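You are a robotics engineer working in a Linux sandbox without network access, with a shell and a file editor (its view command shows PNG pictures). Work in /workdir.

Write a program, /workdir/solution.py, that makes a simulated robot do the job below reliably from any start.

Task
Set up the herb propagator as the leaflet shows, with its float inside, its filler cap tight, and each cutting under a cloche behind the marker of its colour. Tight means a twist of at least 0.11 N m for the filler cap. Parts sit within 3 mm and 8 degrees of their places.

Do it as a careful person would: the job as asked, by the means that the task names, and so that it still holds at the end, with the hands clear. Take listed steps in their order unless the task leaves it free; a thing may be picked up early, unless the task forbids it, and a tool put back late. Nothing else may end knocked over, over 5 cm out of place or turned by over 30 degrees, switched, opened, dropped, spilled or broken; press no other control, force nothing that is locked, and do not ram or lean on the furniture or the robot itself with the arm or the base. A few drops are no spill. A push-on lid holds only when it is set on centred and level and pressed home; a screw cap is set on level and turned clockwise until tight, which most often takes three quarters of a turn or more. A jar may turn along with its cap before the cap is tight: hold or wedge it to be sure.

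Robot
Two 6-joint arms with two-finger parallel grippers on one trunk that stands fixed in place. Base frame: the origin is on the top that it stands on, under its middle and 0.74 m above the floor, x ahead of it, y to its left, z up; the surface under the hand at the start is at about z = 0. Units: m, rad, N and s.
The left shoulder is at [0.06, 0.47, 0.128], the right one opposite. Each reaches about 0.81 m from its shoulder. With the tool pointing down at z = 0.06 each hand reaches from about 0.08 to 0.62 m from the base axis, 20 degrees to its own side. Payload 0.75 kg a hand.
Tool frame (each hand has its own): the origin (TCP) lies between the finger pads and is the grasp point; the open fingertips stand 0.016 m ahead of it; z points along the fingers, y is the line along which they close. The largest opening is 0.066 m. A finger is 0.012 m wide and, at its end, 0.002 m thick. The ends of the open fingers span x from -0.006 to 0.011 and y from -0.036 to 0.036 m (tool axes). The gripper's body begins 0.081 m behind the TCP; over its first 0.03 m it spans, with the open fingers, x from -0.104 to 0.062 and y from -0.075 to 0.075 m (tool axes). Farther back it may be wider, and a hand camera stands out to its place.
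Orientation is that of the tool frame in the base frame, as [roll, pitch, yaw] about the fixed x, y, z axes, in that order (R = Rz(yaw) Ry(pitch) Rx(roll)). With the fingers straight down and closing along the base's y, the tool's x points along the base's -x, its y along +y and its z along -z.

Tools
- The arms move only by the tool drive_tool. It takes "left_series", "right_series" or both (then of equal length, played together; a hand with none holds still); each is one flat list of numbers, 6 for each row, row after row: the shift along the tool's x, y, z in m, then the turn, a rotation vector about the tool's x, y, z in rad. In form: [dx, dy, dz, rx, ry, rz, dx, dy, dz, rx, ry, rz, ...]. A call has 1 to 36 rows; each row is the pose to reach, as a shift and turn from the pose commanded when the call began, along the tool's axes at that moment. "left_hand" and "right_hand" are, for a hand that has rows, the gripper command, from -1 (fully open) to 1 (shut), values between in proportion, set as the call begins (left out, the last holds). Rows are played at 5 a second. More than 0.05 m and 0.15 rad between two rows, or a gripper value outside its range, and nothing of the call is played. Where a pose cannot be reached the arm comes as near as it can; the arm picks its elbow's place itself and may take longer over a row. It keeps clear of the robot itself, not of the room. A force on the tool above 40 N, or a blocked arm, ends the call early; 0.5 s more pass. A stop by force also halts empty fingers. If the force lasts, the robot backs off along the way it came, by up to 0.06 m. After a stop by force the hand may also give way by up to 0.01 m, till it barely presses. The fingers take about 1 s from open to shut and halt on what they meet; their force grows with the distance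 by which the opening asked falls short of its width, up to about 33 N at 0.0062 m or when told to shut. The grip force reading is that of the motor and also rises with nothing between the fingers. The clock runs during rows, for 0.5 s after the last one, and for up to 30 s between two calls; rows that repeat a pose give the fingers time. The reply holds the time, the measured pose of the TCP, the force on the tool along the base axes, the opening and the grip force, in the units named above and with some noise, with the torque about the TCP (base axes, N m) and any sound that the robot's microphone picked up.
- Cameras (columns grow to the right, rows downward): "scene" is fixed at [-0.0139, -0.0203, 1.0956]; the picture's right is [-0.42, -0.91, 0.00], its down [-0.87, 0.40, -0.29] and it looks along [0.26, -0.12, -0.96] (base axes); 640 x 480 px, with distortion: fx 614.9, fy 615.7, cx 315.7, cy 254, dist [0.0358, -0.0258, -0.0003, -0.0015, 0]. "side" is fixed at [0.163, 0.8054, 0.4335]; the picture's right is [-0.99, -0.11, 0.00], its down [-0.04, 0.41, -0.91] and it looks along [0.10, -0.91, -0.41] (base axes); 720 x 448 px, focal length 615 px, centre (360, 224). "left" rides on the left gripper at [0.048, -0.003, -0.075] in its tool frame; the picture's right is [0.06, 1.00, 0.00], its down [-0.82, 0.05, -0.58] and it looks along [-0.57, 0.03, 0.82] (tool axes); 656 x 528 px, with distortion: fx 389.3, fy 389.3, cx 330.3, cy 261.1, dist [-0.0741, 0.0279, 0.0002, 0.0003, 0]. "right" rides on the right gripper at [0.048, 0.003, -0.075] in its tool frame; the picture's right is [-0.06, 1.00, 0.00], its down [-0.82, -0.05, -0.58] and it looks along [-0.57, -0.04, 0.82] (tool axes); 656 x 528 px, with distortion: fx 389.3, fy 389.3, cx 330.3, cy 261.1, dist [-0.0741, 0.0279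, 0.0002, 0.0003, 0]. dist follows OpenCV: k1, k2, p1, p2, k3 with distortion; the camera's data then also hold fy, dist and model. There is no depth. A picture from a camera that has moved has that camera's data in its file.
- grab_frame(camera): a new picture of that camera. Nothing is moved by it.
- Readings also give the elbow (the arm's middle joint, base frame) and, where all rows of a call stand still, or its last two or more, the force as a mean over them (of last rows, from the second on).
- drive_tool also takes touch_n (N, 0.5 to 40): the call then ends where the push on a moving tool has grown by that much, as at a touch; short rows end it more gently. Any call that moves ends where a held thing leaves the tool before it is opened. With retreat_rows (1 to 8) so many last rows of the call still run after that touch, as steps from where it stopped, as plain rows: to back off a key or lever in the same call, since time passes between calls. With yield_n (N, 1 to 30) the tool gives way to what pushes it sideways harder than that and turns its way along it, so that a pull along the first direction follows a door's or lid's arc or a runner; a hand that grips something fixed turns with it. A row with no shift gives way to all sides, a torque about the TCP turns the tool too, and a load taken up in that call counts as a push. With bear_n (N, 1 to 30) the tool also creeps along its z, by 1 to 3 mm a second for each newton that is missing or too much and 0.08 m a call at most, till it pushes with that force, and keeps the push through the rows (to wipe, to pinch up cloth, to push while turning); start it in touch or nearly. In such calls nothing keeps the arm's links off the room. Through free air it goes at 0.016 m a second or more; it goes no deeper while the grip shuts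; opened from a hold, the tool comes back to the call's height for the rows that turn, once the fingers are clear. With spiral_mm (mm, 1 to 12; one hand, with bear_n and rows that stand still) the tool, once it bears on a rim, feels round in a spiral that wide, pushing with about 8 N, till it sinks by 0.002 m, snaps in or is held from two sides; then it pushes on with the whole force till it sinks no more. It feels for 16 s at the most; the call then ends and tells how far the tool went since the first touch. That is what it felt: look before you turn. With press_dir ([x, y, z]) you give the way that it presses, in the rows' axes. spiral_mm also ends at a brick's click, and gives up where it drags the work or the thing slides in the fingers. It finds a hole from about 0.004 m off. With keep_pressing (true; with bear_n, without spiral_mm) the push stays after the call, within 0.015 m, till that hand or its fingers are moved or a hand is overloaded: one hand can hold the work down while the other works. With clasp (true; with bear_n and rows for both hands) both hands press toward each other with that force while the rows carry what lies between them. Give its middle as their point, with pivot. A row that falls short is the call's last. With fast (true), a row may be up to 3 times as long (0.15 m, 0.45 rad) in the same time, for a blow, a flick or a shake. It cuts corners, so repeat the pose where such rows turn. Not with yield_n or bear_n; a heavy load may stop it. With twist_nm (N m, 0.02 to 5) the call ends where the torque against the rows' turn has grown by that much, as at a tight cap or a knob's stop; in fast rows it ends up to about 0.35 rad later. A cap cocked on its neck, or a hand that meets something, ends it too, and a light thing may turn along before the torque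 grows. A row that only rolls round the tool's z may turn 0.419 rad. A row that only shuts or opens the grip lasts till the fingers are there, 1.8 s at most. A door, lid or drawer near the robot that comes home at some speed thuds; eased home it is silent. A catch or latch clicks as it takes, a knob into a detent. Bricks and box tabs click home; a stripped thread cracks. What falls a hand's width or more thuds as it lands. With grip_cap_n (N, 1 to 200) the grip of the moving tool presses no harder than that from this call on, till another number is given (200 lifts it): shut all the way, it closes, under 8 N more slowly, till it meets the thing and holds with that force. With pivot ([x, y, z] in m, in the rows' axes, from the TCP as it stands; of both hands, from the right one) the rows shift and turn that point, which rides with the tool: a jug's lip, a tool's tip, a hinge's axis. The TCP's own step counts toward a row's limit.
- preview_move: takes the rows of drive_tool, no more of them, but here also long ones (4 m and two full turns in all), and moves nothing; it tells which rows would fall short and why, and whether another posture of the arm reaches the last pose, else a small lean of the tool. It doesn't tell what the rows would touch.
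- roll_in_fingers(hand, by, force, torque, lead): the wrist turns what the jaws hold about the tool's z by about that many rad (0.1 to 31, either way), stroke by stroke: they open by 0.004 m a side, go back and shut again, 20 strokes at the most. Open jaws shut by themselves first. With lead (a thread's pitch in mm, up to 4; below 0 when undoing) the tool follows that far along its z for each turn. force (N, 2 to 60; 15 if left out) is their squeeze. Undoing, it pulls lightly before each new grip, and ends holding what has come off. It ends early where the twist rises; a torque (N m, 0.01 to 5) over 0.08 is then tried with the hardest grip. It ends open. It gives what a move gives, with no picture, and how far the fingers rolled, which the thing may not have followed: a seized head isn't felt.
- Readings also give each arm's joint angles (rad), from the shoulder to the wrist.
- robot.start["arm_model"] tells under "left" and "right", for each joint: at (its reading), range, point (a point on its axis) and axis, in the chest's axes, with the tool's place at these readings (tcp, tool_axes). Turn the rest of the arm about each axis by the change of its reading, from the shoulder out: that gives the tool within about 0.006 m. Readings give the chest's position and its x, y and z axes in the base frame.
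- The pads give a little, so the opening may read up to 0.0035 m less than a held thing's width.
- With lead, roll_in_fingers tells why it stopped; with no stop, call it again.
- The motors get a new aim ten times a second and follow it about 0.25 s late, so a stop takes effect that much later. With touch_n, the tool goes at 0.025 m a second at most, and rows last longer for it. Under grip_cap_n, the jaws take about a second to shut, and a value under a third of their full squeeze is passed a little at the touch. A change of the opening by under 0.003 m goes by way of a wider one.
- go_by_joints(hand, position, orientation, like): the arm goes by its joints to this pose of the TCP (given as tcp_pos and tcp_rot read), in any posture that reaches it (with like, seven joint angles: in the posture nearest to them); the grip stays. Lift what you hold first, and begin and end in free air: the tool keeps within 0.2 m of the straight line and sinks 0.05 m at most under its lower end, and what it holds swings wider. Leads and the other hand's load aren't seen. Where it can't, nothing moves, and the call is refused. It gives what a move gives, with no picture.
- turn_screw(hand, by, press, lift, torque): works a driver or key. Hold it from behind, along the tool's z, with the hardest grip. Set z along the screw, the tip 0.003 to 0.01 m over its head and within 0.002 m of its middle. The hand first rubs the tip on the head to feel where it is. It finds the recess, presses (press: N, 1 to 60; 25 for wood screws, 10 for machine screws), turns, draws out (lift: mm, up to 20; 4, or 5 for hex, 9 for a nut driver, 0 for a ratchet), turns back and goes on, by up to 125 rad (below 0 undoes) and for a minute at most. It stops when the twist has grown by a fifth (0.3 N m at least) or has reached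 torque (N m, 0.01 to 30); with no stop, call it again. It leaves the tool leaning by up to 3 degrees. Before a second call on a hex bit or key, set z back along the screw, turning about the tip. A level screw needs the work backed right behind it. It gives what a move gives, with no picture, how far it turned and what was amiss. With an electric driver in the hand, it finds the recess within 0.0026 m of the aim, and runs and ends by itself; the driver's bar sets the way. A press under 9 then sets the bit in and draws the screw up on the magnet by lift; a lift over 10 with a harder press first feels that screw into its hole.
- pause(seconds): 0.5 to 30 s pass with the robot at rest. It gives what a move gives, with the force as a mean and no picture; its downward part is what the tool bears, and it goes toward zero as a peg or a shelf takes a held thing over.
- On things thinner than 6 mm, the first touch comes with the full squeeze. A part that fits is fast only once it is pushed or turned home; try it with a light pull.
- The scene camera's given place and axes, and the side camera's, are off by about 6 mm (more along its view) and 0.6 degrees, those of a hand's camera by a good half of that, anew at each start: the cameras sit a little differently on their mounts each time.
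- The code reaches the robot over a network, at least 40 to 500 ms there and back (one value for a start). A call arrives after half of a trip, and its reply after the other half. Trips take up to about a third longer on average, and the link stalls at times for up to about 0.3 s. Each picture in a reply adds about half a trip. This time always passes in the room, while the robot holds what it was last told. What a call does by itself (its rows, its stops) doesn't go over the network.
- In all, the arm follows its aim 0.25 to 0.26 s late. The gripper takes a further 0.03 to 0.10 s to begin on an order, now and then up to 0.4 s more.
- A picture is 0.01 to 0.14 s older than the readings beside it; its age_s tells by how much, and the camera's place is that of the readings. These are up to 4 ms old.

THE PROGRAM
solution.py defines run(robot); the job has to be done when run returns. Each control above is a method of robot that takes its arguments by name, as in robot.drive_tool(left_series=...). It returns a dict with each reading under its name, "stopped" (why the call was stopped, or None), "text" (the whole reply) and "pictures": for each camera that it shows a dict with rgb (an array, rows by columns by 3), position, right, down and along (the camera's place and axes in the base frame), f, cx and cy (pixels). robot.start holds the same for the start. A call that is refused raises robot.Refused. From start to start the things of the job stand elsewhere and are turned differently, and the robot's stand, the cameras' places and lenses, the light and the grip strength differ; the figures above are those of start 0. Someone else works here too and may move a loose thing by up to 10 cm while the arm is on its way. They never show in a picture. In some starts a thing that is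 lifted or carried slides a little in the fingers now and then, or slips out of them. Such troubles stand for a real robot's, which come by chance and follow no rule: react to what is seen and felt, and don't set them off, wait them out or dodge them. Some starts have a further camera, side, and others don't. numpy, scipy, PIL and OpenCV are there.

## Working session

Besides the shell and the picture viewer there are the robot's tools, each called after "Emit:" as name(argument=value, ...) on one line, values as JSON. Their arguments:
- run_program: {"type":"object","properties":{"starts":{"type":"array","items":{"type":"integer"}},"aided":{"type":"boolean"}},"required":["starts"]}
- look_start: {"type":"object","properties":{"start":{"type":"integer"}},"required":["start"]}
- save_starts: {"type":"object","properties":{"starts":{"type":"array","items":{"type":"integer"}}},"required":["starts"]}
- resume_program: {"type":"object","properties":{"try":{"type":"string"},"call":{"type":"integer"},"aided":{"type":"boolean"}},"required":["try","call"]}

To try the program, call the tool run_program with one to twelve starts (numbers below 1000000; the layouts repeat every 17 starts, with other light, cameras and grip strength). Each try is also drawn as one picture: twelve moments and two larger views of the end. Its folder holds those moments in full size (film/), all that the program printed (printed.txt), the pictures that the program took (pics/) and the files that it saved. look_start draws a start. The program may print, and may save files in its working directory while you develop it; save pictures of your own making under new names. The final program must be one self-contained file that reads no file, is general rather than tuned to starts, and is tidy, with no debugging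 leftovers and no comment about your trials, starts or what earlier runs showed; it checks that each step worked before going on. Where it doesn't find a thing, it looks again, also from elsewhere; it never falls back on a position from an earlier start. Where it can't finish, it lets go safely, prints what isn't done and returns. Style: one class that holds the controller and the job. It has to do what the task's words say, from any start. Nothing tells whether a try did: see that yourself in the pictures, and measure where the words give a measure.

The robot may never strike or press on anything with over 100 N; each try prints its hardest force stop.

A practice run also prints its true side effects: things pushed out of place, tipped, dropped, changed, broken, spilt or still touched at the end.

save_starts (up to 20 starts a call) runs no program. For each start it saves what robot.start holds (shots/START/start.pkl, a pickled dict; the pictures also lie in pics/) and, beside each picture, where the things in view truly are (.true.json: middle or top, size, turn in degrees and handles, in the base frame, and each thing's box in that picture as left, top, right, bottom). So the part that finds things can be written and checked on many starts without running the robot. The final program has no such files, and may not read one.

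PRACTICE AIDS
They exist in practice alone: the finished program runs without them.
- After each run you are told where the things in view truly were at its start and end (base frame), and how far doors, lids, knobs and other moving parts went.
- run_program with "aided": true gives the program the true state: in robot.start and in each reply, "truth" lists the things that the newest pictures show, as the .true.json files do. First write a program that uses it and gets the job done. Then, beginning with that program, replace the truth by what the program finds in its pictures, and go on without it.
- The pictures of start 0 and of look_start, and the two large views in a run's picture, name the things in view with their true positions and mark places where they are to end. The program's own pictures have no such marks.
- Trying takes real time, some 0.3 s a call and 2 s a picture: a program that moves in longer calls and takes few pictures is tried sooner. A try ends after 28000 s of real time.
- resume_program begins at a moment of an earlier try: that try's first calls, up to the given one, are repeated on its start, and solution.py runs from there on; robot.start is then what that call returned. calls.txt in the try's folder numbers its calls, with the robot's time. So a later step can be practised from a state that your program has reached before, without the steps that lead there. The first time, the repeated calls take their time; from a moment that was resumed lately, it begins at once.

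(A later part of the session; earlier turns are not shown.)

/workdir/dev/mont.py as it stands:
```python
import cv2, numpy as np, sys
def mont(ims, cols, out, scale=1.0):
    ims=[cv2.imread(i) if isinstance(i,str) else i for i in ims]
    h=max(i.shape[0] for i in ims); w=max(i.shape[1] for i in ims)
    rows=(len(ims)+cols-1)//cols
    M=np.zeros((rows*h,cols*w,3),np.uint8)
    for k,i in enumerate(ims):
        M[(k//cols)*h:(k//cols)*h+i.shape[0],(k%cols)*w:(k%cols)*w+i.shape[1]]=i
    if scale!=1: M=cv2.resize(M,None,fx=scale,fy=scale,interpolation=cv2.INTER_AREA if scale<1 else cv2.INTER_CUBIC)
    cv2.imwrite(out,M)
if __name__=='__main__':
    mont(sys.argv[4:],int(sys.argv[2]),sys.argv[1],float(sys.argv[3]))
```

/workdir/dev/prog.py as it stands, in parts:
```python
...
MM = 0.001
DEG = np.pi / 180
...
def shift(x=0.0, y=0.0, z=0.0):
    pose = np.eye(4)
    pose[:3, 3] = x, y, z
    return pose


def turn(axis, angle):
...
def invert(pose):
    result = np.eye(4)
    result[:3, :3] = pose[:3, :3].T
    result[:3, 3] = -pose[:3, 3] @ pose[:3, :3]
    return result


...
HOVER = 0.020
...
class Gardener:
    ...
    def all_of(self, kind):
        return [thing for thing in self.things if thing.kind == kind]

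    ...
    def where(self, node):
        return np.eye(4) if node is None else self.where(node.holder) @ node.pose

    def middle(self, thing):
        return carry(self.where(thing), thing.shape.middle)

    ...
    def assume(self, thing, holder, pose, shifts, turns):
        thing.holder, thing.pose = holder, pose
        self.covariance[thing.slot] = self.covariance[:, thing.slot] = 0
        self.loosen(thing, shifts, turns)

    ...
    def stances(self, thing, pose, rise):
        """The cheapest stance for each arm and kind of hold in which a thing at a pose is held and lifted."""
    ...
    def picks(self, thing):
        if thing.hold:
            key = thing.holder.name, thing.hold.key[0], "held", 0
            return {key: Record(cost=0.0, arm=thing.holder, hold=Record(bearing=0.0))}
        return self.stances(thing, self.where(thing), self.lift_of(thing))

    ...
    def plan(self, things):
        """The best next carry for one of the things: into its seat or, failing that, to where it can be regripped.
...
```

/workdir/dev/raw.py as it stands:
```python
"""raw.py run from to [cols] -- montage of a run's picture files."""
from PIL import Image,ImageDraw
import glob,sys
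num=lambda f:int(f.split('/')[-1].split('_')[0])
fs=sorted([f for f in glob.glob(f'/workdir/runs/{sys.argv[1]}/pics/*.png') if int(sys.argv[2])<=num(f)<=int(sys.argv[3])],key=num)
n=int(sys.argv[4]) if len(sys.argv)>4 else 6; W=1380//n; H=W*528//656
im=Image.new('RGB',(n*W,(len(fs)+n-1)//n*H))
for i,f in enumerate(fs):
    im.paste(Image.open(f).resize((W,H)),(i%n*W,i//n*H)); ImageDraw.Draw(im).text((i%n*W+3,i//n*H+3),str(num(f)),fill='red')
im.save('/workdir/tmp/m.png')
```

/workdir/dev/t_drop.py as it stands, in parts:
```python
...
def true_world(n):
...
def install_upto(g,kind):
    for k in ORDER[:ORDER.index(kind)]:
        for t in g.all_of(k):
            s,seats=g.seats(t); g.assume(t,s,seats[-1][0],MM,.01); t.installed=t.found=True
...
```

```bash
cd /workdir && sed -n 1480,1980p dev/prog.py
```

```text
        spots = np.array(list(itertools.product(np.arange(0.08, 0.58, 0.02), np.arange(-0.56, 0.57, 0.02))))
        room = cKDTree(others[others[:, 2] < 0.15, :2]).query(spots)[0]
        usable = (room > thing.shape.radius + 0.02) & (cKDTree(self.boards[:, :2]).query(spots)[0] > 0.055)
        reach, away = norm(np.abs(spots) - shoulder(1)[:2], axis=1), norm(spots - self.middle(thing)[:2], axis=1)
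        merit = 6 * np.minimum(room, 0.13) - 2 * np.abs(reach - 0.35) - 0.5 * away
        while usable.any():
            spot = spots[np.argmax(np.where(usable, merit, -np.inf))]
            usable &= norm(spots - spot, axis=1) > 0.12
            yield None, [shift(*spot, -rest.height) @ turn("z", yaw * DEG) @ rest.pose
                         for rest in thing.rests if rest.steady for yaw in rest.yaws[::2]]

    def foremost(self, things):
        """Those of some like parts that should go next.

        One that has been handled may be in the way of the others. The marker with the farthest
        socket may have to change hands in a nearer one.
        """
        things = [thing for thing in things if thing.carried] or things
        if things[0].kind != "marker":
            return things
        base = carry(invert(self.where(self.deck)), shoulder(self.nearest_arm(self.middle(self.tray)).side))
        return [max(things, key=lambda marker: abs(STATIONS[marker.colour] * MM - base[0]))]

    def plan(self, things):
        """The best next carry for one of the things: into its seat or, failing that, to where it can be regripped.

        From there it goes on to its seat, or to a handier stopover.
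        """
        plans, known, ends = [], {}, []
        for thing in things:
            support, seats = self.seats(thing)
            if thing.name not in known:
                known[thing.name] = [(self.stances(thing, self.where(support) @ seat, thing.halts[0] + HOVER), cost)
                                     for seat, cost in seats[:1 if thing.round else 2]]
            picks = self.picks(thing)
            ends.append((thing, picks))
            for places, cost in known[thing.name]:
                plans += self.carries(thing, picks, places, support, cost + (thing.misses if thing.hold else 0))
        for thing, picks in ends:
            least, goals = min(map(cost_of, picks.values()), default=np.inf), list(known[thing.name])
            for count, (stand, poses) in enumerate(self.stopovers(thing)):
                if min(map(cost_of, plans), default=np.inf) <= least + 4 + count / 2:
                    break
                for pose in poses:
                    midway = self.stances(thing, pose, 0.03)
                    onward = [carry_.cost + 1.5 for places, cost in goals
                              for carry_ in self.carries(thing, midway, places, support, cost)]
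                    if onward:
                        goals.append((midway, min(onward)))
                        plans += self.carries(thing, picks, midway, stand, min(onward), final=False)
        if not plans:
            for thing in things:
                thing.confirmed, thing.judged = bool(thing.hold), False
            raise RuntimeError(f"no hand can bring the {things[0].name} to its place")
        return min(plans, key=cost_of)

    @staticmethod
    def lift_of(thing):
        return max(0.03, thing.halts[0] + 5 * MM if thing.holder else 0)


    # ------------------------------------------------------------ handling

    def advance(self, arm, goal):
        """Feels its way to a pose in short steps; gives the distance that is left where it is held up."""
        way = goal[:3, 3] - self.where(arm)[:3, 3]
        left, way, stalls = norm(way), unit(way), 0
        while left > 0.7 * MM and stalls < 2:
            stride = min(left, 4.5 * MM)
            self.step(arm, shift(*way * (stride - left)) @ goal)
            gain = left - way @ (goal[:3, 3] - self.where(arm)[:3, 3])
            left, stalls = left - gain, stalls + 1 if gain < 0.3 * stride else 0
            if arm.force[2] > FIRM_TOUCH:
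                break
        return left

    def withdraw(self, arm, way):
        """Moves the hand along a way, in short steps at first, so that nothing jams or is dragged along.

        A load that catches is eased back and led a little away from what stands beside it.
        """
        start, short = self.where(arm), np.multiply((3, 7, 11, 15) if arm.load else (3, 8), MM)
        for length in (*short[short < norm(way)], norm(way)):
            self.step(arm, shift(*length * unit(way)) @ start)
            if arm.load and arm.force[2] < -FIRM_TOUCH:
                away = self.where(arm.load)[:3, 3] - self.obstacles(arm)
                start = shift(*5 * MM * unit(ramp(norm(away, axis=1), 0.04, 0) @ away[:, :2])) @ start
                self.step(arm, shift(*(length - 4 * MM) * unit(way)) @ start)

    @contextlib.contextmanager
    def trying(self, tool):
        """Notes the stance if the work in it fails, so that the next plan prefers another."""
        self.failed_stances.append(tool)
        yield
        self.failed_stances.pop()

    def close_in(self, arm, thing, hold):
        """Brings the open fingers round a thing, checking on the way that it is still there.

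        Round something thin, they may come down on the table early.
        """
        def before(distance):
            return self.where(thing) @ hold.pose @ shift(z=-distance)

        self.park(self.other(arm))
        middle, axis = self.middle(thing), self.where(thing)[:3, 2]
        self.travel(arm, self.joints_for(arm, before(LOOK_BACK)), hold.grip.width + FINGER_PLAY)
        self.ensure_reach(arm, before(-2 * MM), shift(z=0.03) @ before(0))
        for _ in range(2):
            self.look(arm.camera, thing)
            thing.confirmed &= angle_between(axis, self.where(thing)[:3, 2]) < 20 * DEG
            if not thing.confirmed or norm(self.middle(thing) - middle) > 8 * MM:
                raise RuntimeError(f"the {thing.name} isn't where it was")
            arm.engaged = True
            self.settle(arm, before(0.024), MM)
        deeper = 2 * MM if hold.grip.bite < 2 else 0
        if self.advance(arm, before(-deeper)) > (8 if hold.grip.bite < 3 else 3) * MM:
            thing.confirmed = False
            raise RuntimeError(f"the fingers met something on their way to the {thing.name}")

    def fetch(self, arm, thing, hold):
        self.close_in(arm, thing, hold)
        self.set_fingers(arm, 0, grip_cap_n=SQUEEZE.get(thing.kind, 18))
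        arm.grasp = arm.opening
        if not -4 * MM < arm.grasp - hold.grip.width < 3 * MM:
            self.set_fingers(arm, max(hold.grip.width, arm.grasp) + FINGER_PLAY)
            thing.confirmed = False
            raise RuntimeError(f"the fingers closed to {arm.grasp / MM:.1f} mm on the {thing.name}")
        lift, held = self.lift_of(thing), invert(self.where(arm)) @ self.where(thing)
        pinch = carry(held @ hold.pose, (FINGERTIP - hold.grip.bite) * MM * Z)
        squared = from_twist(np.r_[pinch * (1, 0, 1), np.cross(held[:3, :3] @ hold.pose[:3, 1], Y)])
        self.assume(thing, arm, squared @ shift(*-pinch) @ held, MM, 0.025)
        arm.load, thing.hold, thing.carried, thing.misses = thing, hold, True, 0
        self.withdraw(arm, lift * Z)
        arm.engaged = False
        self.watch_load(arm)

    def watch_load(self, arm):
        """Gives a view of how the load sits in the fingers; if it has swung there, the carry needs a new plan."""
        thing, axis = arm.load, arm.load.pose[:3, 2]
        view = self.look(arm.camera, thing)
        thing.misses = 0 if view.shows(thing) else thing.misses + 1
        if angle_between(axis, thing.pose[:3, 2]) > 12 * DEG:
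            raise RuntimeError(f"the {thing.name} has swung in the fingers")
        return view

    def deliver(self, arm, support, goal):
        """Lowers the load to a pose, which goes with its support's, and lets go of it if it has got there."""
        thing, seat = arm.load, invert(self.where(support)) @ goal

        def above(height):
            return shift(z=height) @ self.where(support) @ seat @ invert(thing.pose)

        def centre(height, tolerance):
            view = self.watch_load(arm)
            if support is self.tray:
                self.track(view, support)
                support.confirmed |= view.shows(support)
            if support and not support.confirmed:
                raise RuntimeError(f"the {support.name} isn't where it was")
            arm.engaged = True
            self.settle(arm, above(height), tolerance)

        self.park(self.other(arm))
        self.travel(arm, self.joints_for(arm, above(thing.halts[0] + HOVER)))
        self.ensure_reach(arm, above(-2 * MM))
        for _ in range(2):
            centre(thing.halts[0], 0.8 * MM)
        for halt in thing.halts[1:]:
            if support and self.advance(arm, above(halt + MM)) < 2 * MM:
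                centre(halt, 0.5 * MM)
        left = self.advance(arm, above(-1.5 * MM))
        if thing.kind != "cutting":
            self.loosen(thing, 0.5 * MM, min(0.05, MM / thing.shape.radius))
            self.look(arm.camera, thing)
        if support and (left > thing.drop + 2 * MM or angle_between(self.where(thing)[:3, 2], Z) > 7 * DEG):
            self.loosen(thing, 2 * MM, 0.05)
            raise RuntimeError(f"the {thing.name} doesn't go into its place")
        self.hand_over(thing, support)
        self.loosen(thing, 1.5 * MM, min(0.05, 2 * MM / thing.shape.radius))
        self.let_go(arm)

    def let_go(self, arm):
        """Opens the fingers, taking the pressure off first so that they drag nothing along."""
        if arm.force[2] > FIRM_TOUCH / 2:
            self.drive(arm, [arm.joints - joint_loads(arm.joints)[0]])
        raised, wide = self.joints_for(arm, shift(z=5 * MM) @ self.where(arm)), arm.opening + 2 * FINGER_PLAY
        roomy = self.clearance(arm, raised, wide, self.obstacles(arm)) > 3 * MM
        arm.load.hold = arm.load = None
        self.set_fingers(arm, wide if roomy else wide - FINGER_PLAY)
        self.back_off(arm)

    def back_off(self, arm):
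        """Draws the hand straight back, or its load up. What it has touched may have shifted the deck a little."""
        arm.engaged = False
        self.loosen(self.deck, [0.4 * MM, 0.4 * MM, 0], [0, 0, 0.004])
        way = (arm.load.halts[0] + HOVER) * Z if arm.load else -LOOK_BACK * self.where(arm)[:3, 2]
        for share in (1, 0.5):
            if joint_room(self.joints_for(arm, shift(*share * way) @ self.where(arm))) > 0:
                self.withdraw(arm, share * way)
                break

    def misfit(self, thing):
        """How far a part is from its seat, as a share of what is allowed. The deck is in if it lies low and level."""
        support, seats = self.seats(thing)
        pose, shares = self.relative(support, thing)[0], []
        for seat, _ in seats:
            off = carry(pose, thing.shape.middle) - carry(seat, thing.shape.middle)
            off[2] -= np.clip(off[2], -2.5 * MM, MM)
            tilt = angle_between(pose[:3, 2], Z)
            turned = tilt if thing.round else norm(between(seat, pose)[3:])
            if thing is self.deck:
                off, turned = off * (0.3, 0.3, 2), max(turned, 5 * tilt)
            shares.append(max(norm(off) / (3 * MM), turned / (8 * DEG)))
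        return min(shares)

    def verify(self, thing, arm, spare=0.0):
        """Measures a part in its seat, from further sides while there is doubt.

        Nothing centres a cloche, so it has to leave a share of what is allowed to `spare`. A marker's
        socket lets it lean nearly as far as is allowed and no farther, so it only has to be in there.
        A cutting that sits askew shows it best from straight above.
        """
        allowed = {"cloche": 1 - spare, "marker": 1.6}.get(thing.kind, 1)
        thing.installed, thing.judged = False, True
        self.hand_over(thing, self.seats(thing)[0])
        sightings = self.look(arm.camera, thing).shows(thing)
        for slant in np.array([0 if thing.kind == "cutting" else 35, 35, 35]) * DEG:
            if sightings >= 2 and not allowed - 0.3 < self.misfit(thing) < allowed + 1:
                break
            sightings += self.inspect(self.middle(thing), 0.13 + thing.shape.radius, arm, thing, slant).shows(thing)
        if not sightings:
            self.account_for(thing)
        elif self.misfit(thing) > allowed:
            raise RuntimeError(f"the {thing.name} doesn't sit right")
        thing.installed = True
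        if thing is self.deck:
            self.hand_over(self.deck, None)
            self.assume(self.trough, self.deck, shift(z=-DECK_TOP), 0.5 * MM, 0.003)

    def account_for(self, thing):
        """Searches all over for a part that doesn't show in its seat; if it is nowhere else, it is in there."""
        support = self.seats(thing)[0]
        pose = self.relative(support, thing)[0]
        self.lose(thing)
        self.survey([thing])
        if thing.found:
            raise RuntimeError(f"the {thing.name} isn't where it was put")
        print(f"The {thing.name} was put in its place, but the pictures don't confirm it.")
        self.assume(thing, support, pose, MM, 0.01)
        thing.found = thing.confirmed = True

    def lose(self, thing):
        self.hand_over(thing, None)
        thing.found = thing.confirmed = thing.judged = thing.installed = False

    def note_fall(self, thing):
        """A part that slipped out over its seat is looked for there first."""
        support, seats = self.seats(thing)
        fallen = self.relative(support, thing)[0]
        self.lose(thing)
        for seat, _ in seats[::-1]:
            if norm((fallen - seat)[:2, 3]) < 0.015:
                self.assume(thing, support, seat, 3 * MM, min(0.1, 3 * MM / thing.shape.radius))
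                thing.found = True

    def clear_hands(self):
        """After a mishap: sees what is still held and draws the hands away."""
        self.relax()
        for arm in self.arms:
            if self.has_dropped(arm):
                self.note_fall(arm.load)
                arm.load.hold = arm.load = None
            if arm.engaged:
                self.back_off(arm)

    # ------------------------------------------------------------ the job

    def nearest_arm(self, point):
        return min(self.arms, key=lambda arm: norm(point - shoulder(arm.side)))

    def survey(self, needed):
        """Looks about until the needed things, and all that are in doubt, have been seen twice alike."""
        lost = [self.middle(thing)[:2] for thing in needed if not thing.confirmed and self.prepared]
        places, tries = [*lost, None, *lost * 3, *SEARCH_SPOTS, None], []
        while True:
            doubtful = [thing for thing in self.things if thing.found and not thing.confirmed
                        and thing.kind != "leaflet" and tries.count(id(thing)) < 12]
            if doubtful:
                thing = min(doubtful, key=lambda thing: (thing is not self.trough, -self.middle(thing)[1]))
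                tries.append(id(thing))
                point = self.middle(thing)
                self.inspect(point, 0.2 + thing.shape.radius, self.nearest_arm(point), thing)
                if tries.count(id(thing)) % 4 == 0 and not thing.confirmed and not thing.installed:
                    self.lose(thing)
            elif all(thing.found for thing in needed) or not places:
                return
            elif (place := places.pop(0)) is None:
                self.park(*self.arms)
                self.look(self.scene)
            else:
                slant = (20 + self.prepared * (len(self.vantages) % 3) * 10) * DEG
                self.inspect(np.r_[place, 0.02], 0.34, self.nearest_arm(np.r_[place, 0]), None, slant)

    def study(self, arm, thing, count):
        """Looks at a large part from several sides, which pins down both the part and the arm's errors."""
        if not arm.gauged:
            self.covariance[arm.slot, arm.slot] += np.diag(JOINT_DOUBT ** 2) / 4
        for number in range(count):
            self.inspect(self.middle(thing), 0.26, arm, thing, (15 + number % 2 * 15) * DEG)
        arm.gauged = True

    def note_board(self, board):
        """Finds a board from the parts that stand as they were packed, and enters its holders as obstacles."""
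        packed, seen = np.transpose([(complex(x, y) * MM, complex(*self.where(thing)[:2, 3]))
                                     for kind, x, y in board.packed for thing in self.all_of(kind)])
        guesses = []
        for i, j in itertools.combinations(range(len(seen)), 2):
            yaw = np.angle(seen[j] - seen[i]) - np.angle(packed[j] - packed[i])
            origins = seen - packed * np.exp(1j * yaw)
            votes = ramp(np.abs(origins - origins[i]), 0.025, 0).sum()
            guesses.append((votes, shift(origins[i].real, origins[i].imag) @ turn("z", yaw)))
        pose = max(guesses, key=first_of)[1]
        self.fixtures.append((board.holders, pose))
        self.boards = np.vstack([self.boards, carry(pose, board.ground.skin)])
        return pose

    def prepare(self):
        self.survey(self.things)
        for thing in (self.trough, self.deck):
            if not thing.found:
                raise RuntimeError(f"the {thing.name} isn't to be seen")
        arm = self.nearest_arm(self.middle(self.deck))
        self.study(arm, self.deck, 3)
        self.study(arm, self.trough, 2)
        if not self.trough.confirmed or self.trough.well_votes < WELL_VOTES / 2:
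            raise RuntimeError("the trough's well doesn't show")
        tray, _ = map(self.note_board, BOARDS)
        self.assume(self.tray, None, tray, 2 * MM, [0.003, 0.003, 0.015])
        for marker, slot in itertools.product(self.all_of("marker"), tray @ SLOTS):
            if marker.found and norm((marker.pose - slot)[:2, 3]) < 0.015 and marker.pose[2, 2] > 0.9:
                self.assume(marker, None, slot, [2.5 * MM, 2.5 * MM, MM], 0.04)
        self.prepared = self.trough.installed = True

    def face_markers(self):
        """A marker's outline doesn't tell its front, so it is taken to face as it was packed or set in."""
        for marker in self.all_of("marker"):
            stand = self.where(self.deck if marker.carried else self.tray)
            if not marker.holder and marker.pose[:3, 1] @ stand[:3, 1] < -0.5:
                self.assume(marker, None, marker.pose @ turn("z", np.pi), 2 * MM, 0.03)

    def install(self, waiting):
        """Carries one of the waiting parts to its place, or to where it can be gripped better."""
        waiting = [thing for thing in waiting if thing.hold] or waiting
        self.survey([self.trough, self.deck, *waiting])
        found = [thing for thing in waiting if thing.found]
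        if not found:
            raise RuntimeError(f"the {waiting[0].name} isn't to be seen")
        self.face_markers()
        for thing in found:
            if not thing.hold and not thing.judged and self.misfit(thing) < 2:
                self.verify(thing, self.nearest_arm(self.middle(thing)), SPARE)
                return
        plan = self.plan(self.foremost(found))
        arm, thing = plan.arm, plan.thing
        if not arm.gauged:
            self.study(arm, self.deck, 4)
        if not thing.hold:
            with self.trying(self.where(thing) @ plan.hold.pose):
                self.fetch(arm, thing, plan.hold)
        with self.trying(plan.goal @ invert(thing.pose)):
            self.deliver(arm, plan.support, plan.goal)
        if plan.final:
            thing.placings += 1
            self.verify(thing, arm, SPARE * max(5 - thing.placings, 0))
        else:
            thing.confirmed = False

    def roll_range(self, arm):
        """How far the last joint lets the hand roll freely round the cap, against and with the clock."""
        obstacles, ends = self.obstacles(arm, [self.cap, self.deck]), []
        for notch in np.outer([0.2, -0.2], arm.side * ROLL):
            joints = arm.joints
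            for _ in range(8):
                further = joints + notch
                if joint_room(further) > 0.05 and self.clearance(arm, further, arm.opening, obstacles) > 0.01:
                    joints = further
            ends.append(joints[5])
        return ends

    def screw(self, arm, hold, angle):
        """Turns the cap stroke by stroke, centred and bearing down; tells whether the twist stopped it twice."""
        cap, goal, stops = self.cap, self.cap_turned + angle, 0
        start, end = self.roll_range(arm)[::1 if angle > 0 else -1]
        for _ in range(20):
            self.drive(arm, [arm.command + (start - arm.command[5]) * ROLL])
            self.look(arm.camera, cap)
            tool = self.where(cap) @ hold.pose
            self.settle(arm, tool @ turn("z", between(tool, self.where(arm))[5]))
            self.set_fingers(arm, 0, grip_cap_n=26)
            self.step(arm, shift(z=-1.5 * MM) @ self.where(arm))
            before = arm.joints
            sunk = shift(z=arm.side * (end - start) * CAP_LEAD) @ self.where(arm)
            stroke = self.joints_for(arm, sunk) - before + (end - start) * ROLL
            slowly = list(np.linspace(arm.command, arm.command + stroke, ROWS + 1)[1:])
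            reason = self.play(arm, slowly, twist_nm=CAP_TWIST if angle > 0 else 3 * CAP_TWIST)
            turned = arm.side * (before[5] - arm.joints[5])
            self.set_fingers(arm, hold.grip.width + FINGER_PLAY)
            self.cap_turned += turned
            cap.pose[2, 3] = np.clip(cap.pose[2, 3] - turned * CAP_LEAD, CAP_TIGHT, CAP_LOOSE)
            self.loosen(cap, [0, 0, MM], 0.01)
            for body in (self.deck, self.trough):
                self.loosen(body, [MM, MM, 0], [0, 0, 0.01])
            if reason and "torque" not in reason:
                raise RuntimeError(f"the stroke on the cap was cut short ({reason.split(';')[0]})")
            stops = stops + 1 if reason else 0
            if stops == 2 or (goal - self.cap_turned) * angle <= 0:
                break
        return stops == 2

    def tighten(self):
        """Screws the cap down till the twist rises. If it doesn't come down, it is undone and set on anew."""
        cap = self.cap
        self.survey([self.deck])
        stances = [stance for stance in self.stances(cap, self.where(cap), 0).values() if stance.hold.key[1] == 0]
        if not stances:
            raise RuntimeError("no hand can turn the cap")
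        stance = min(stances, key=lambda stance: stance.cost - 0.5 * stance.arm.gauged)
        arm = stance.arm
        if not arm.gauged:
            self.study(arm, self.deck, 4)
        self.hand_over(self.trough, None)
        with self.trying(self.where(cap) @ stance.hold.pose):
            self.close_in(arm, cap, stance.hold)
            stopped = self.screw(arm, stance.hold, 6 * np.pi)
        self.back_off(arm)
        self.loosen(self.deck, MM, 0.01)
        self.verify(self.deck, arm)
        for _ in range(2):
            self.inspect(self.middle(cap), 0.15, arm, cap, 45 * DEG)
        if cap.pose[2, 3] > (CAP_LOOSE + CAP_TIGHT) / 2:
            self.close_in(arm, cap, stance.hold)
            self.screw(arm, stance.hold, -self.cap_turned - 1)
            self.cap_turned, cap.installed = 0.0, False
            raise RuntimeError("the cap doesn't come down on its thread")
        if not stopped:
            raise RuntimeError("the cap isn't tight yet")
        self.cap_tight = True

    def check_over(self):
        """Measures once more the parts that later work could have disturbed."""
        for thing in self.all_of("cloche") + self.all_of("marker"):
            arm = self.nearest_arm(self.middle(self.deck))
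            self.loosen(thing, [MM, MM, 0.3 * MM], 0.01)
            view = self.inspect(self.middle(thing), 0.13 + thing.shape.radius, arm, thing, 30 * DEG)
            if not view.shows(thing) or self.misfit(thing) > 0.8:
                self.verify(thing, arm, SPARE)
        self.checked = True

    def undone(self):
        """What is still to do, in the leaflet's order, as pairs of a description and a step."""
        steps = [] if self.prepared else [("find the parts", self.prepare)]
        for kind in ORDER:
            waiting = [thing for thing in self.all_of(kind) if not thing.installed]
            steps += [(f"put the {thing.name} in", functools.partial(self.install, waiting)) for thing in waiting]
            if kind == "cap" and not self.cap_tight:
                steps.append(("tighten the cap", self.tighten))
        return steps if self.checked else steps + [("check it all over", self.check_over)]

    def stand_down(self, arm):
        """Sets down what the hand still holds on whatever is under it, and takes the hand away."""
        with contextlib.suppress(RuntimeError, self.robot.Refused):
            if arm.load:
                self.advance(arm, shift(z=-self.where(arm)[2, 3]) @ self.where(arm))
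        with contextlib.suppress(RuntimeError, self.robot.Refused):
            if arm.load:
                self.let_go(arm)
            elif arm.engaged:
                self.back_off(arm)
            self.park(arm)

    def work(self):
        for arm in self.arms:
            self.command_anew(arm, arm.home)
        effort = collections.Counter()
        while (steps := self.undone()) and effort[len(steps)] < PATIENCE:
            looks = len(self.vantages)
            try:
                self.clear_hands()
                steps[0][1]()
            except (RuntimeError, ValueError, ArithmeticError, cv2.error, self.robot.Refused) as trouble:
                print(f"Setback: {trouble}.")
            effort[len(steps)] += 1 + (len(self.vantages) - looks) / 3
        for arm in self.arms:
            self.stand_down(arm)
        print(f"Not done: {', '.join(text for text, _ in steps)}." if steps else "The propagator is set up.")


def run(robot):
    Gardener(robot).work()
```

```bash
cd /workdir/dev && python raw.py 051_start1017 897 962 4; cat t_mc.py; cat t_drop.py | head -60
```

```text
"""t_mc.py kinds count seed -- plans for parts dropped along their way."""
from t_drop import *
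def dropped(n,kind,seed):
    rng=np.random.default_rng([n,seed]); g=true_world(n); install_upto(g,kind)
    L=g.things[0]
    if not L.found:
        f=f'/workdir/tmp/world{n%17}.pkl'
        W=pickle.load(open(f if os.path.exists(f) else '/workdir/tmp/world0.pkl','rb'))
        if 0 in W: g.assume(L,None,W[0],MM,.01); L.found=True
    A=g.all_of(kind); order=rng.permutation(len(A)); k=rng.integers(len(A))
    for i in order[:k]:
        t=A[i]; s,seats=g.seats(t); g.assume(t,s,seats[0][0],MM,.01); t.installed=t.found=True
    t=A[order[k]]; s,seats=g.seats(t); a,b=g.middle(t),(g.where(s)@seats[0][0])[:3,3]
    others=g.obstacles(g.arms[0],[t,*g.arms]); tree=cKDTree(others[others[:,2]<.1,:2]); ground=cKDTree(g.boards[:,:2])
    while True:
        p=a+(b-a)*rng.uniform(0,1)+rng.normal(0,.07,3); r={'float':1,'cap':rng.choice([0,0,0,1]),'pot':rng.choice([0,1,1,1]),'cutting':1,'cloche':rng.choice([0,1]),'marker':1,'deck':0}[kind]; rest=t.rests[r]
        P=shift(*p[:2],-rest.height+(.008 if ground.query(p[:2])[0]<.015 else 0))@turn('z',rng.uniform(0,6.3))@rest.pose
        inside=(np.abs(carry(invert(g.where(g.trough)),p)[:2])<(.12,.06)).all()
        if not inside and tree.query(carry(P,t.shape.skin)[:,:2])[0].min()>.004 and p[0]>0: break
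    g.assume(t,None,P,MM,.01); t.carried=t.found=True
    return g,t,r
def one(a):
    g,t,r=dropped(*a); P=g.where(t); out=[]; t0=time.time(); head=f'{a} rest{r} {np.round(g.middle(t)[:2],2)} axis{np.degrees(np.arctan2(P[1,2],P[0,2])):.0f}'
    for _ in range(4):
        try: p=g.plan([t])
        except RuntimeError: out.append('!!'); break
        out.append(f"{p.arm.name[0]}{p.hold.key[0]}/{p.hold.key[1]}={p.cost:.1f}{'' if p.final else '>'+(p.support.name if p.support else 'table')}")
        g.assume(t,p.support,invert(g.where(p.support))@p.goal,MM,.01)
        if p.final: break
    return f'{head} {time.time()-t0:.0f}s picks{len(g.picks(t)) if "!!" in out else ""} '+' '.join(out)
if __name__=='__main__':
    jobs=[(n%17,k,n//17+int(sys.argv[3])) for k in sys.argv[1].split(',') for n in range(int(sys.argv[2]))]
    with mp.Pool(2) as p:
        for x in p.imap(one,jobs): print(x,flush=True)
"""t_drop.py -- worlds built from truth, with one part dropped."""
from t_plan import *
def true_world(n):
    run=SURVEYS[0]; g=Gardener(Replay(run)); T=truth_start(n); used=[]
    for a in g.arms: g.set_joints(a,a.home)
    for t in g.things:
        c=[x for x in T if NAMES.get(x['name'],x['name'])==t.name and not any(x is u for u in used)] or [x for x in T if t.kind=='leaflet' and 'leaflet' in x['name']]
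        if not c: continue
        x=c[0]; used.append(x); P=shift(*x['centre'][:2])@turn('z',(0 if t.kind=='leaflet' else x['yaw'])*DEG)@t.rests[0].pose
        g.assume(t,None,P,MM,.01); t.found=t.confirmed=True
    g.tray.pose=[g.note_board(b) for b in BOARDS][0]; g.face_markers(); g.trough.installed=g.prepared=True
    return g
def install_upto(g,kind):
    for k in ORDER[:ORDER.index(kind)]:
        for t in g.all_of(k):
            s,seats=g.seats(t); g.assume(t,s,seats[-1][0],MM,.01); t.installed=t.found=True
if __name__=='__main__':
    for x in truth_start(1009): print(x['name'],x['centre'],x.get('yaw'))
    g=true_world(1009); print([t.name for t in g.things if not t.found]); install_upto(g,'marker')
    for t in g.all_of('marker'):
        s,seats=g.seats(t); g.assume(t,s,seats[0][0],MM,.01); t.installed=True
    t=g.all_of('marker')[0]; t.installed=False; t.carried=True
    g.assume(t,None,shift(.136,-.166,-.004)@turn('z',69*DEG)@t.rests[1].pose,MM,.01)
    show=lambda d:sorted((k,round(v.cost,1)) for k,v in d.items())
    print('picks',show(g.picks(t)))
    s,seats=g.seats(t)
    for seat,c in seats: print('places',show(g.stances(t,g.where(s)@seat,t.halts[0]+HOVER)))
    for x in (-75,0,75):
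      for yaw in (0,np.pi): print('tray',x,yaw,show(g.stances(t,g.tray@shift(x*MM,0,8*MM)@turn('z',yaw),.041)))
```

View /workdir/tmp/m.png

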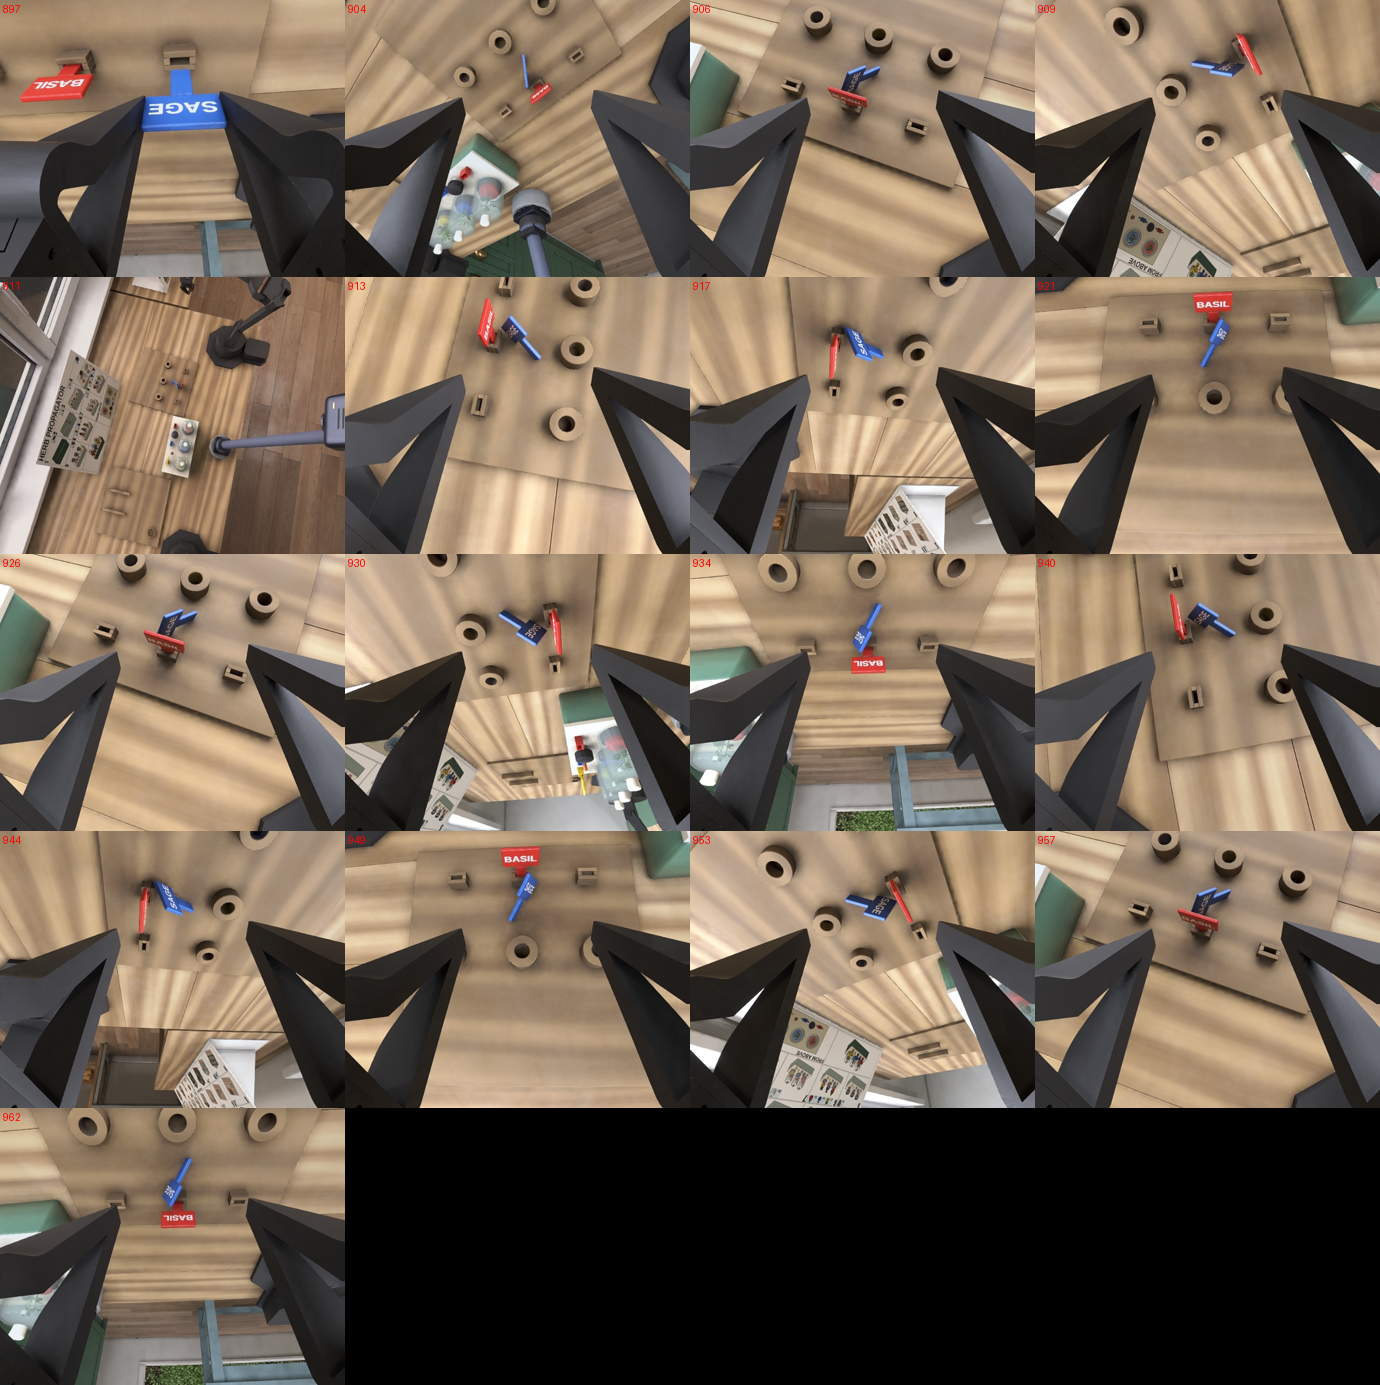

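```bash
cd /workdir/dev && cat t_plan.py | head -40; cat t_pre.py | head -40; timeout 500 python - <<'EOF'
from t_drop import *
g=true_world(1017); install_upto(g,'marker')
red,blue,yel=g.all_of('marker')
s,seats=g.seats(yel); g.assume(yel,s,seats[0][0],MM,.01); yel.installed=True
show=lambda d:sorted((k,round(v.cost,1)) for k,v in d.items())
for yaw in (150,):
  P=shift(.272,-.225,.024)@turn('z',yaw*DEG)@turn('y',66*DEG)@shift(*-blue.shape.middle)
  g.assume(blue,None,P,MM,.01); blue.carried=True
  print('picks',show(g.picks(blue)))
  s,seats=g.seats(blue)
  for seat,c in seats: print('places',show(g.stances(blue,g.where(s)@seat,blue.halts[0]+HOVER)))
  print('red picks',show(g.picks(red)))
  for t in (blue,red,blue):
    for _ in range(4):
      try: p=g.plan([t])
      except RuntimeError as e: print(e); break
      print(t.name,p.arm.name,p.hold.key,p.cost,p.final,p.support and p.support.name)
      g.assume(t,p.support,invert(g.where(p.support))@p.goal,MM,.01)
      if p.final: t.installed=True; break
EOF
```

```text
from tools import *
import multiprocessing as mp, os
def world(n):
    f=f'/workdir/tmp/world{n}.pkl'
    run=[r for r in SURVEYS if r.endswith(f'start{n}')][0]; r=Replay(run); g=Gardener(r)
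    if not os.path.exists(f):
        keep={}
        for cam in r.frames(g):
            g.look(cam)
            for i,t in enumerate(g.things):
                if t.found: keep[i]=g.where(t)
        pickle.dump(keep,open(f,'wb')); g=Gardener(r)
    for i,P in pickle.load(open(f,'rb')).items():
        t=g.things[i]; g.assume(t,None,P,MM,.01); t.found=t.confirmed=True
    for i,e in errors(g,truth_start(n)).items():
        if norm(e[0])<.02: g.things[i].pose=shift(*-e[0])@g.things[i].pose
    for a in g.arms: g.set_joints(a,a.home)
    g.tray.pose=[g.note_board(b) for b in BOARDS][0]; g.face_markers(); g.trough.installed=True
    return g
def simulate(g):
    out=[]
    for kind in ('float','deck','cap','pot','cutting','cloche','marker'):
        for _ in range(7):
            W=[t for t in g.all_of(kind) if not t.installed]
            if not W: break
            try: p=g.plan(g.foremost(W))
            except RuntimeError as e:
                t=g.foremost(W)[0]; out.append(f'!!{t.name}'); s,seats=g.seats(t); g.assume(t,s,seats[0][0],MM,.01); t.installed=True; continue
            out.append(f"{p.thing.name[:2] if p.thing.colour else ''}{kind[:3]}:{p.arm.name[0]}{p.hold.key[0] or ''}/{p.hold.key[1]}={p.cost:.1f}{'' if p.final else '>T'}")
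            g.assume(p.thing,p.support,invert(g.where(p.support))@p.goal,MM,.01); p.thing.installed=p.final; p.thing.carried=True
    return out
def one(n):
    g=world(n); t0=time.time(); out=simulate(g)
    return f'{n} {time.time()-t0:.0f}s '+' '.join(o for o in out if '!' in o or '>' in o or float(o.split('=')[1])>1.0)
if __name__=='__main__':
    with mp.Pool(2) as p:
        for x in p.imap(one,[int(a) for a in sys.argv[1:]] or [int(r.split('start')[1]) for r in SURVEYS]): print(x,flush=True)
"""t_pre.py run:call ... -- the subject's expected outline before each look."""
from trial import *
ims=[]
for a in sys.argv[1:]:
    run,c=a.split(':')
    for n,g,cam,sub,T in looks(run,lambda n,name:n==int(c)):
        v=g.take_picture(cam,sub); im=overlay(g,v,1); p=pixels(v,spots_of(carry(g.relative(cam,sub)[0],sub.shape.middle))).astype(int)
        lo=np.clip(p-170,0,v.size-340); ims.append(im[lo[1]:lo[1]+340,lo[0]:lo[0]+340].copy()); cv2.putText(ims[-1],a,(3,14),0,.5,(0,0,255),1)
        i=[t is sub for t in g.things].index(True); E=errors(g,T or []); print(a,i in E and (f3(E[i][0]),round(E[i][1])))
ims+= [ims[0]*0]*(-len(ims)%4)
cv2.imwrite('/workdir/tmp/m.png',np.vstack([np.hstack(ims[i:i+4]) for i in range(0,len(ims),4)]))
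picks [(('right', 0, -120, 0), np.float64(8.7)), (('right', 0, -110, 0), np.float64(6.2)), (('right', 0, -100, 0), np.float64(2.4)), (('right', 0, -90, 0), np.float64(2.2)), (('right', 0, -80, 0), np.float64(2.2)), (('right', 0, -70, 0), np.float64(2.1)), (('right', 0, -60, 0), np.float64(2.1)), (('right', 0, -50, 0), np.float64(2.2)), (('right', 0, -40, 0), np.float64(2.3)), (('right', 0, -30, 0), np.float64(2.4)), (('right', 0, -20, 0), np.float64(2.6)), (('right', 0, 10, 1), np.float64(8.3)), (('right', 0, 20, 1), np.float64(6.4)), (('right', 0, 30, 1), np.float64(2.9)), (('right', 0, 40, 1), np.float64(2.3)), (('right', 0, 50, 1), np.float64(2.2)), (('right', 0, 60, 1), np.float64(2.1)), (('right', 0, 70, 1), np.float64(2.1)), (('right', 0, 80, 1), np.float64(2.1)), (('right', 0, 90, 1), np.float64(1.9)), (('right', 0, 100, 1), np.float64(2.1)), (('right', 0, 110, 1), np.float64(2.4))]
places [(('right', 1, -30, 1), np.float64(2.5)), (('right', 2, -30, 1), np.float64(2.5)), (('right', 2, -20, 1), np.float64(2.8)), (('right', 3, -40, 1), np.float64(5.0)), (('right', 3, -30, 1), np.float64(2.7)), (('right', 3, 30, 0), np.float64(4.8))]
places [(('right', 1, -30, 0), np.float64(2.5)), (('right', 2, -30, 0), np.float64(2.5)), (('right', 2, -20, 0), np.float64(2.8)), (('right', 3, -40, 0), np.float64(5.0)), (('right', 3, -30, 0), np.float64(2.7)), (('right', 3, 30, 1), np.float64(4.8))]
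red picks []
blue marker right (0, 50, 1) 15.476080449220664 False deck
blue marker right (3, 30, 0) 8.173559101370445 True deck
no hand can bring the red marker to its place
blue marker right (2, -30, 1) 4.96709370649808 True deck
```

```bash
cd /workdir/dev && grep -n "def truth_start" -A8 tools.py; ls ../shots | tr '\n' ' ' | cut -c1-600; timeout 500 python - <<'EOF'
from t_drop import *
g=true_world(1017); install_upto(g,'marker')
red,blue,yel=g.all_of('marker')
show=lambda d:sorted((k,round(float(v.cost),1)) for k,v in d.items())
print(g.middle(g.trough),g.middle(g.deck),g.middle(red),g.middle(g.tray),g.things[0].found,g.middle(g.things[0]))
for t in (yel,blue,red):
  print(t.name,'picks',len(g.picks(t)))
  s,seats=g.seats(t)
  print('places',show(g.stances(t,g.where(s)@seats[0][0],t.halts[0]+HOVER)))
  g.assume(t,s,seats[0][0],MM,.01); t.installed=True
EOF
```

```text
19:def truth_start(n):
20-    out=[]
21-    for f in glob.glob(f'/workdir/shots/{n}/pics/*.true.json'):
22-        for x in json.load(open(f))['things']:
23-            if not any(o['name']==x['name'] and norm(np.subtract(o['centre'],x['centre']))<0.03 for o in out): out.append(x)
24-    return out
25-def errors(g,truth):
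26-    res={}
27-    for i,t in enumerate(g.things):
0 1 10 1009 1014 11 12 13 14 15 16 17 18 19 2 20 21 22 23 24 25 26 27 28 29 3 30 31 32 33 34 35 36 37 38 39 4 40 41 42 43 44 45 46 47 48 49 5 50 51 52 53 54 55 56 57 58 59 6 60 61 62 63 64 65 66 67 68 69 7 70 71 72 73 74 75 76 77 78 79 8 80 81 82 83 84 85 86 87 88 89 9 90 91 92 93 
[0.    0.    0.032] [0.    0.    0.075] [0.    0.    0.026] [0.075 0.    0.023] False [0.075 0.    0.13 ]
yellow marker picks 0
places [(('left', 0, -60, 1), 8.9), (('left', 0, -50, 1), 8.4), (('left', 0, -40, 1), 4.7), (('left', 0, -30, 1), 2.5), (('left', 0, -20, 1), 2.2), (('left', 0, -10, 0), 2.1), (('left', 0, -10, 1), 2.1), (('left', 0, 0, 0), 2.1), (('left', 0, 10, 0), 2.1), (('left', 0, 20, 0), 2.1), (('left', 0, 30, 0), 2.3), (('left', 0, 40, 0), 2.5), (('left', 0, 50, 0), 2.9), (('left', 0, 60, 0), 3.3), (('left', 1, -30, 0), 2.5), (('left', 1, -20, 0), 1.6), (('left', 1, -10, 0), 1.2), (('left', 1, 0, 0), 0.6), (('left', 2, -30, 0), 3.3), (('left', 2, -20, 0), 2.3), (('left', 2, -10, 0), 1.6), (('left', 2, 0, 0), 1.1), (('left', 3, -30, 0), 2.3), (('left', 3, -20, 0), 1.9), (('left', 3, -10, 0), 1.2), (('left', 3, 0, 0), 1.2), (('right', 0, -50, 1), 8.5), (('right', 0, -40, 1), 4.6), (('right', 0, -30, 1), 2.3), (('right', 0, -20, 1), 2.2), (('right', 0, -10, 0), 2.1), (('right', 0, -10, 1), 2.1), (('right', 0, 0, 0), 2.1), (('right', 0, 10, 0), 2.1), (('right', 0, 20, 0), 2.1), (('right', 0, 30, 0), 2.3), (('right', 0, 40, 0), 2.5), (('right', 0, 50, 0), 2.7), (('right', 0, 60, 0), 3.0), (('right', 1, -30, 1), 0.6), (('right', 1, -20, 1), 0.6), (('right', 1, -10, 1), 0.6), (('right', 1, 0, 1), 0.5), (('right', 1, 10, 1), 1.4), (('right', 1, 20, 1), 2.6), (('right', 2, -30, 1), 1.2), (('right', 2, -20, 1), 0.9), (('right', 2, -10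, 1), 1.2), (('right', 2, 0, 1), 1.1), (('right', 2, 10, 1), 1.4), (('right', 2, 20, 1), 3.1), (('right', 3, -30, 1), 1.2), (('right', 3, -20, 1), 0.9), (('right', 3, -10, 1), 1.2), (('right', 3, 0, 1), 1.2), (('right', 3, 10, 1), 2.0), (('right', 3, 20, 1), 3.8)]
blue marker picks 0
places [(('right', 1, -30, 1), 2.5), (('right', 2, -30, 1), 2.5), (('right', 2, -20, 1), 2.8), (('right', 3, -40, 1), 5.0), (('right', 3, -30, 1), 2.7), (('right', 3, 30, 0), 4.8)]
red marker picks 0
places [(('right', 0, 50, 1), 3.6), (('right', 1, -60, 1), 7.7), (('right', 1, -50, 1), 7.5), (('right', 1, 50, 0), 4.3), (('right', 1, 60, 0), 3.9), (('right', 2, -60, 1), 7.9), (('right', 2, -50, 1), 7.8), (('right', 2, -40, 1), 5.1), (('right', 2, 40, 0), 4.4), (('right', 2, 50, 0), 4.4), (('right', 2, 60, 0), 3.9), (('right', 3, -60, 1), 8.4), (('right', 3, -50, 1), 8.3), (('right', 3, 30, 0), 3.4), (('right', 3, 40, 0), 3.8), (('right', 3, 50, 0), 3.9), (('right', 3, 60, 0), 3.7)]
```

Emit:
save_starts(starts=[1017])

```text
shots/1017: start.pkl, pics/000_scene.true.json, pics/000_right.true.json, pics/000_left.true.json, pics/000_side.true.json
```

```bash
cd /workdir/dev && timeout 550 python - <<'EOF'
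from t_drop import *
g=true_world(1017); install_upto(g,'marker')
L=g.things[0]
if not L.found:
    W=pickle.load(open('/workdir/tmp/world14.pkl','rb')); g.assume(L,None,W[0],MM,.01); L.found=True
red,blue,yel=g.all_of('marker')
s,seats=g.seats(yel); g.assume(yel,s,seats[0][0],MM,.01); yel.installed=True
show=lambda d:sorted((k,round(float(v.cost),1)) for k,v in d.items())
print(g.middle(g.deck),g.middle(red))
for yaw in (145,):
  P=shift(.272,-.225,.024)@turn('z',yaw*DEG)@turn('y',66*DEG)@shift(*-blue.shape.middle)
  g.assume(blue,None,P,MM,.01); blue.carried=True
  print('picks',show(g.picks(blue)))
  s,seats=g.seats(blue)
  for seat,c in seats: print('places',show(g.stances(blue,g.where(s)@seat,blue.halts[0]+HOVER)))
  print('red picks',show(g.picks(red)))
  for t in (blue,red,blue):
    if t.installed: continue
    for _ in range(4):
      try: p=g.plan([t])
      except RuntimeError as e: print(e); break
      print(t.name,p.arm.name,p.hold.key,p.cost,p.final,p.support and p.support.name)
      g.assume(t,p.support,invert(g.where(p.support))@p.goal,MM,.01)
      if p.final: t.installed=True; break
EOF
```

```text
Traceback (most recent call last):
  File "<stdin>", line 5, in <module>
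FileNotFoundError: [Errno 2] No such file or directory: '/workdir/tmp/world14.pkl'
```

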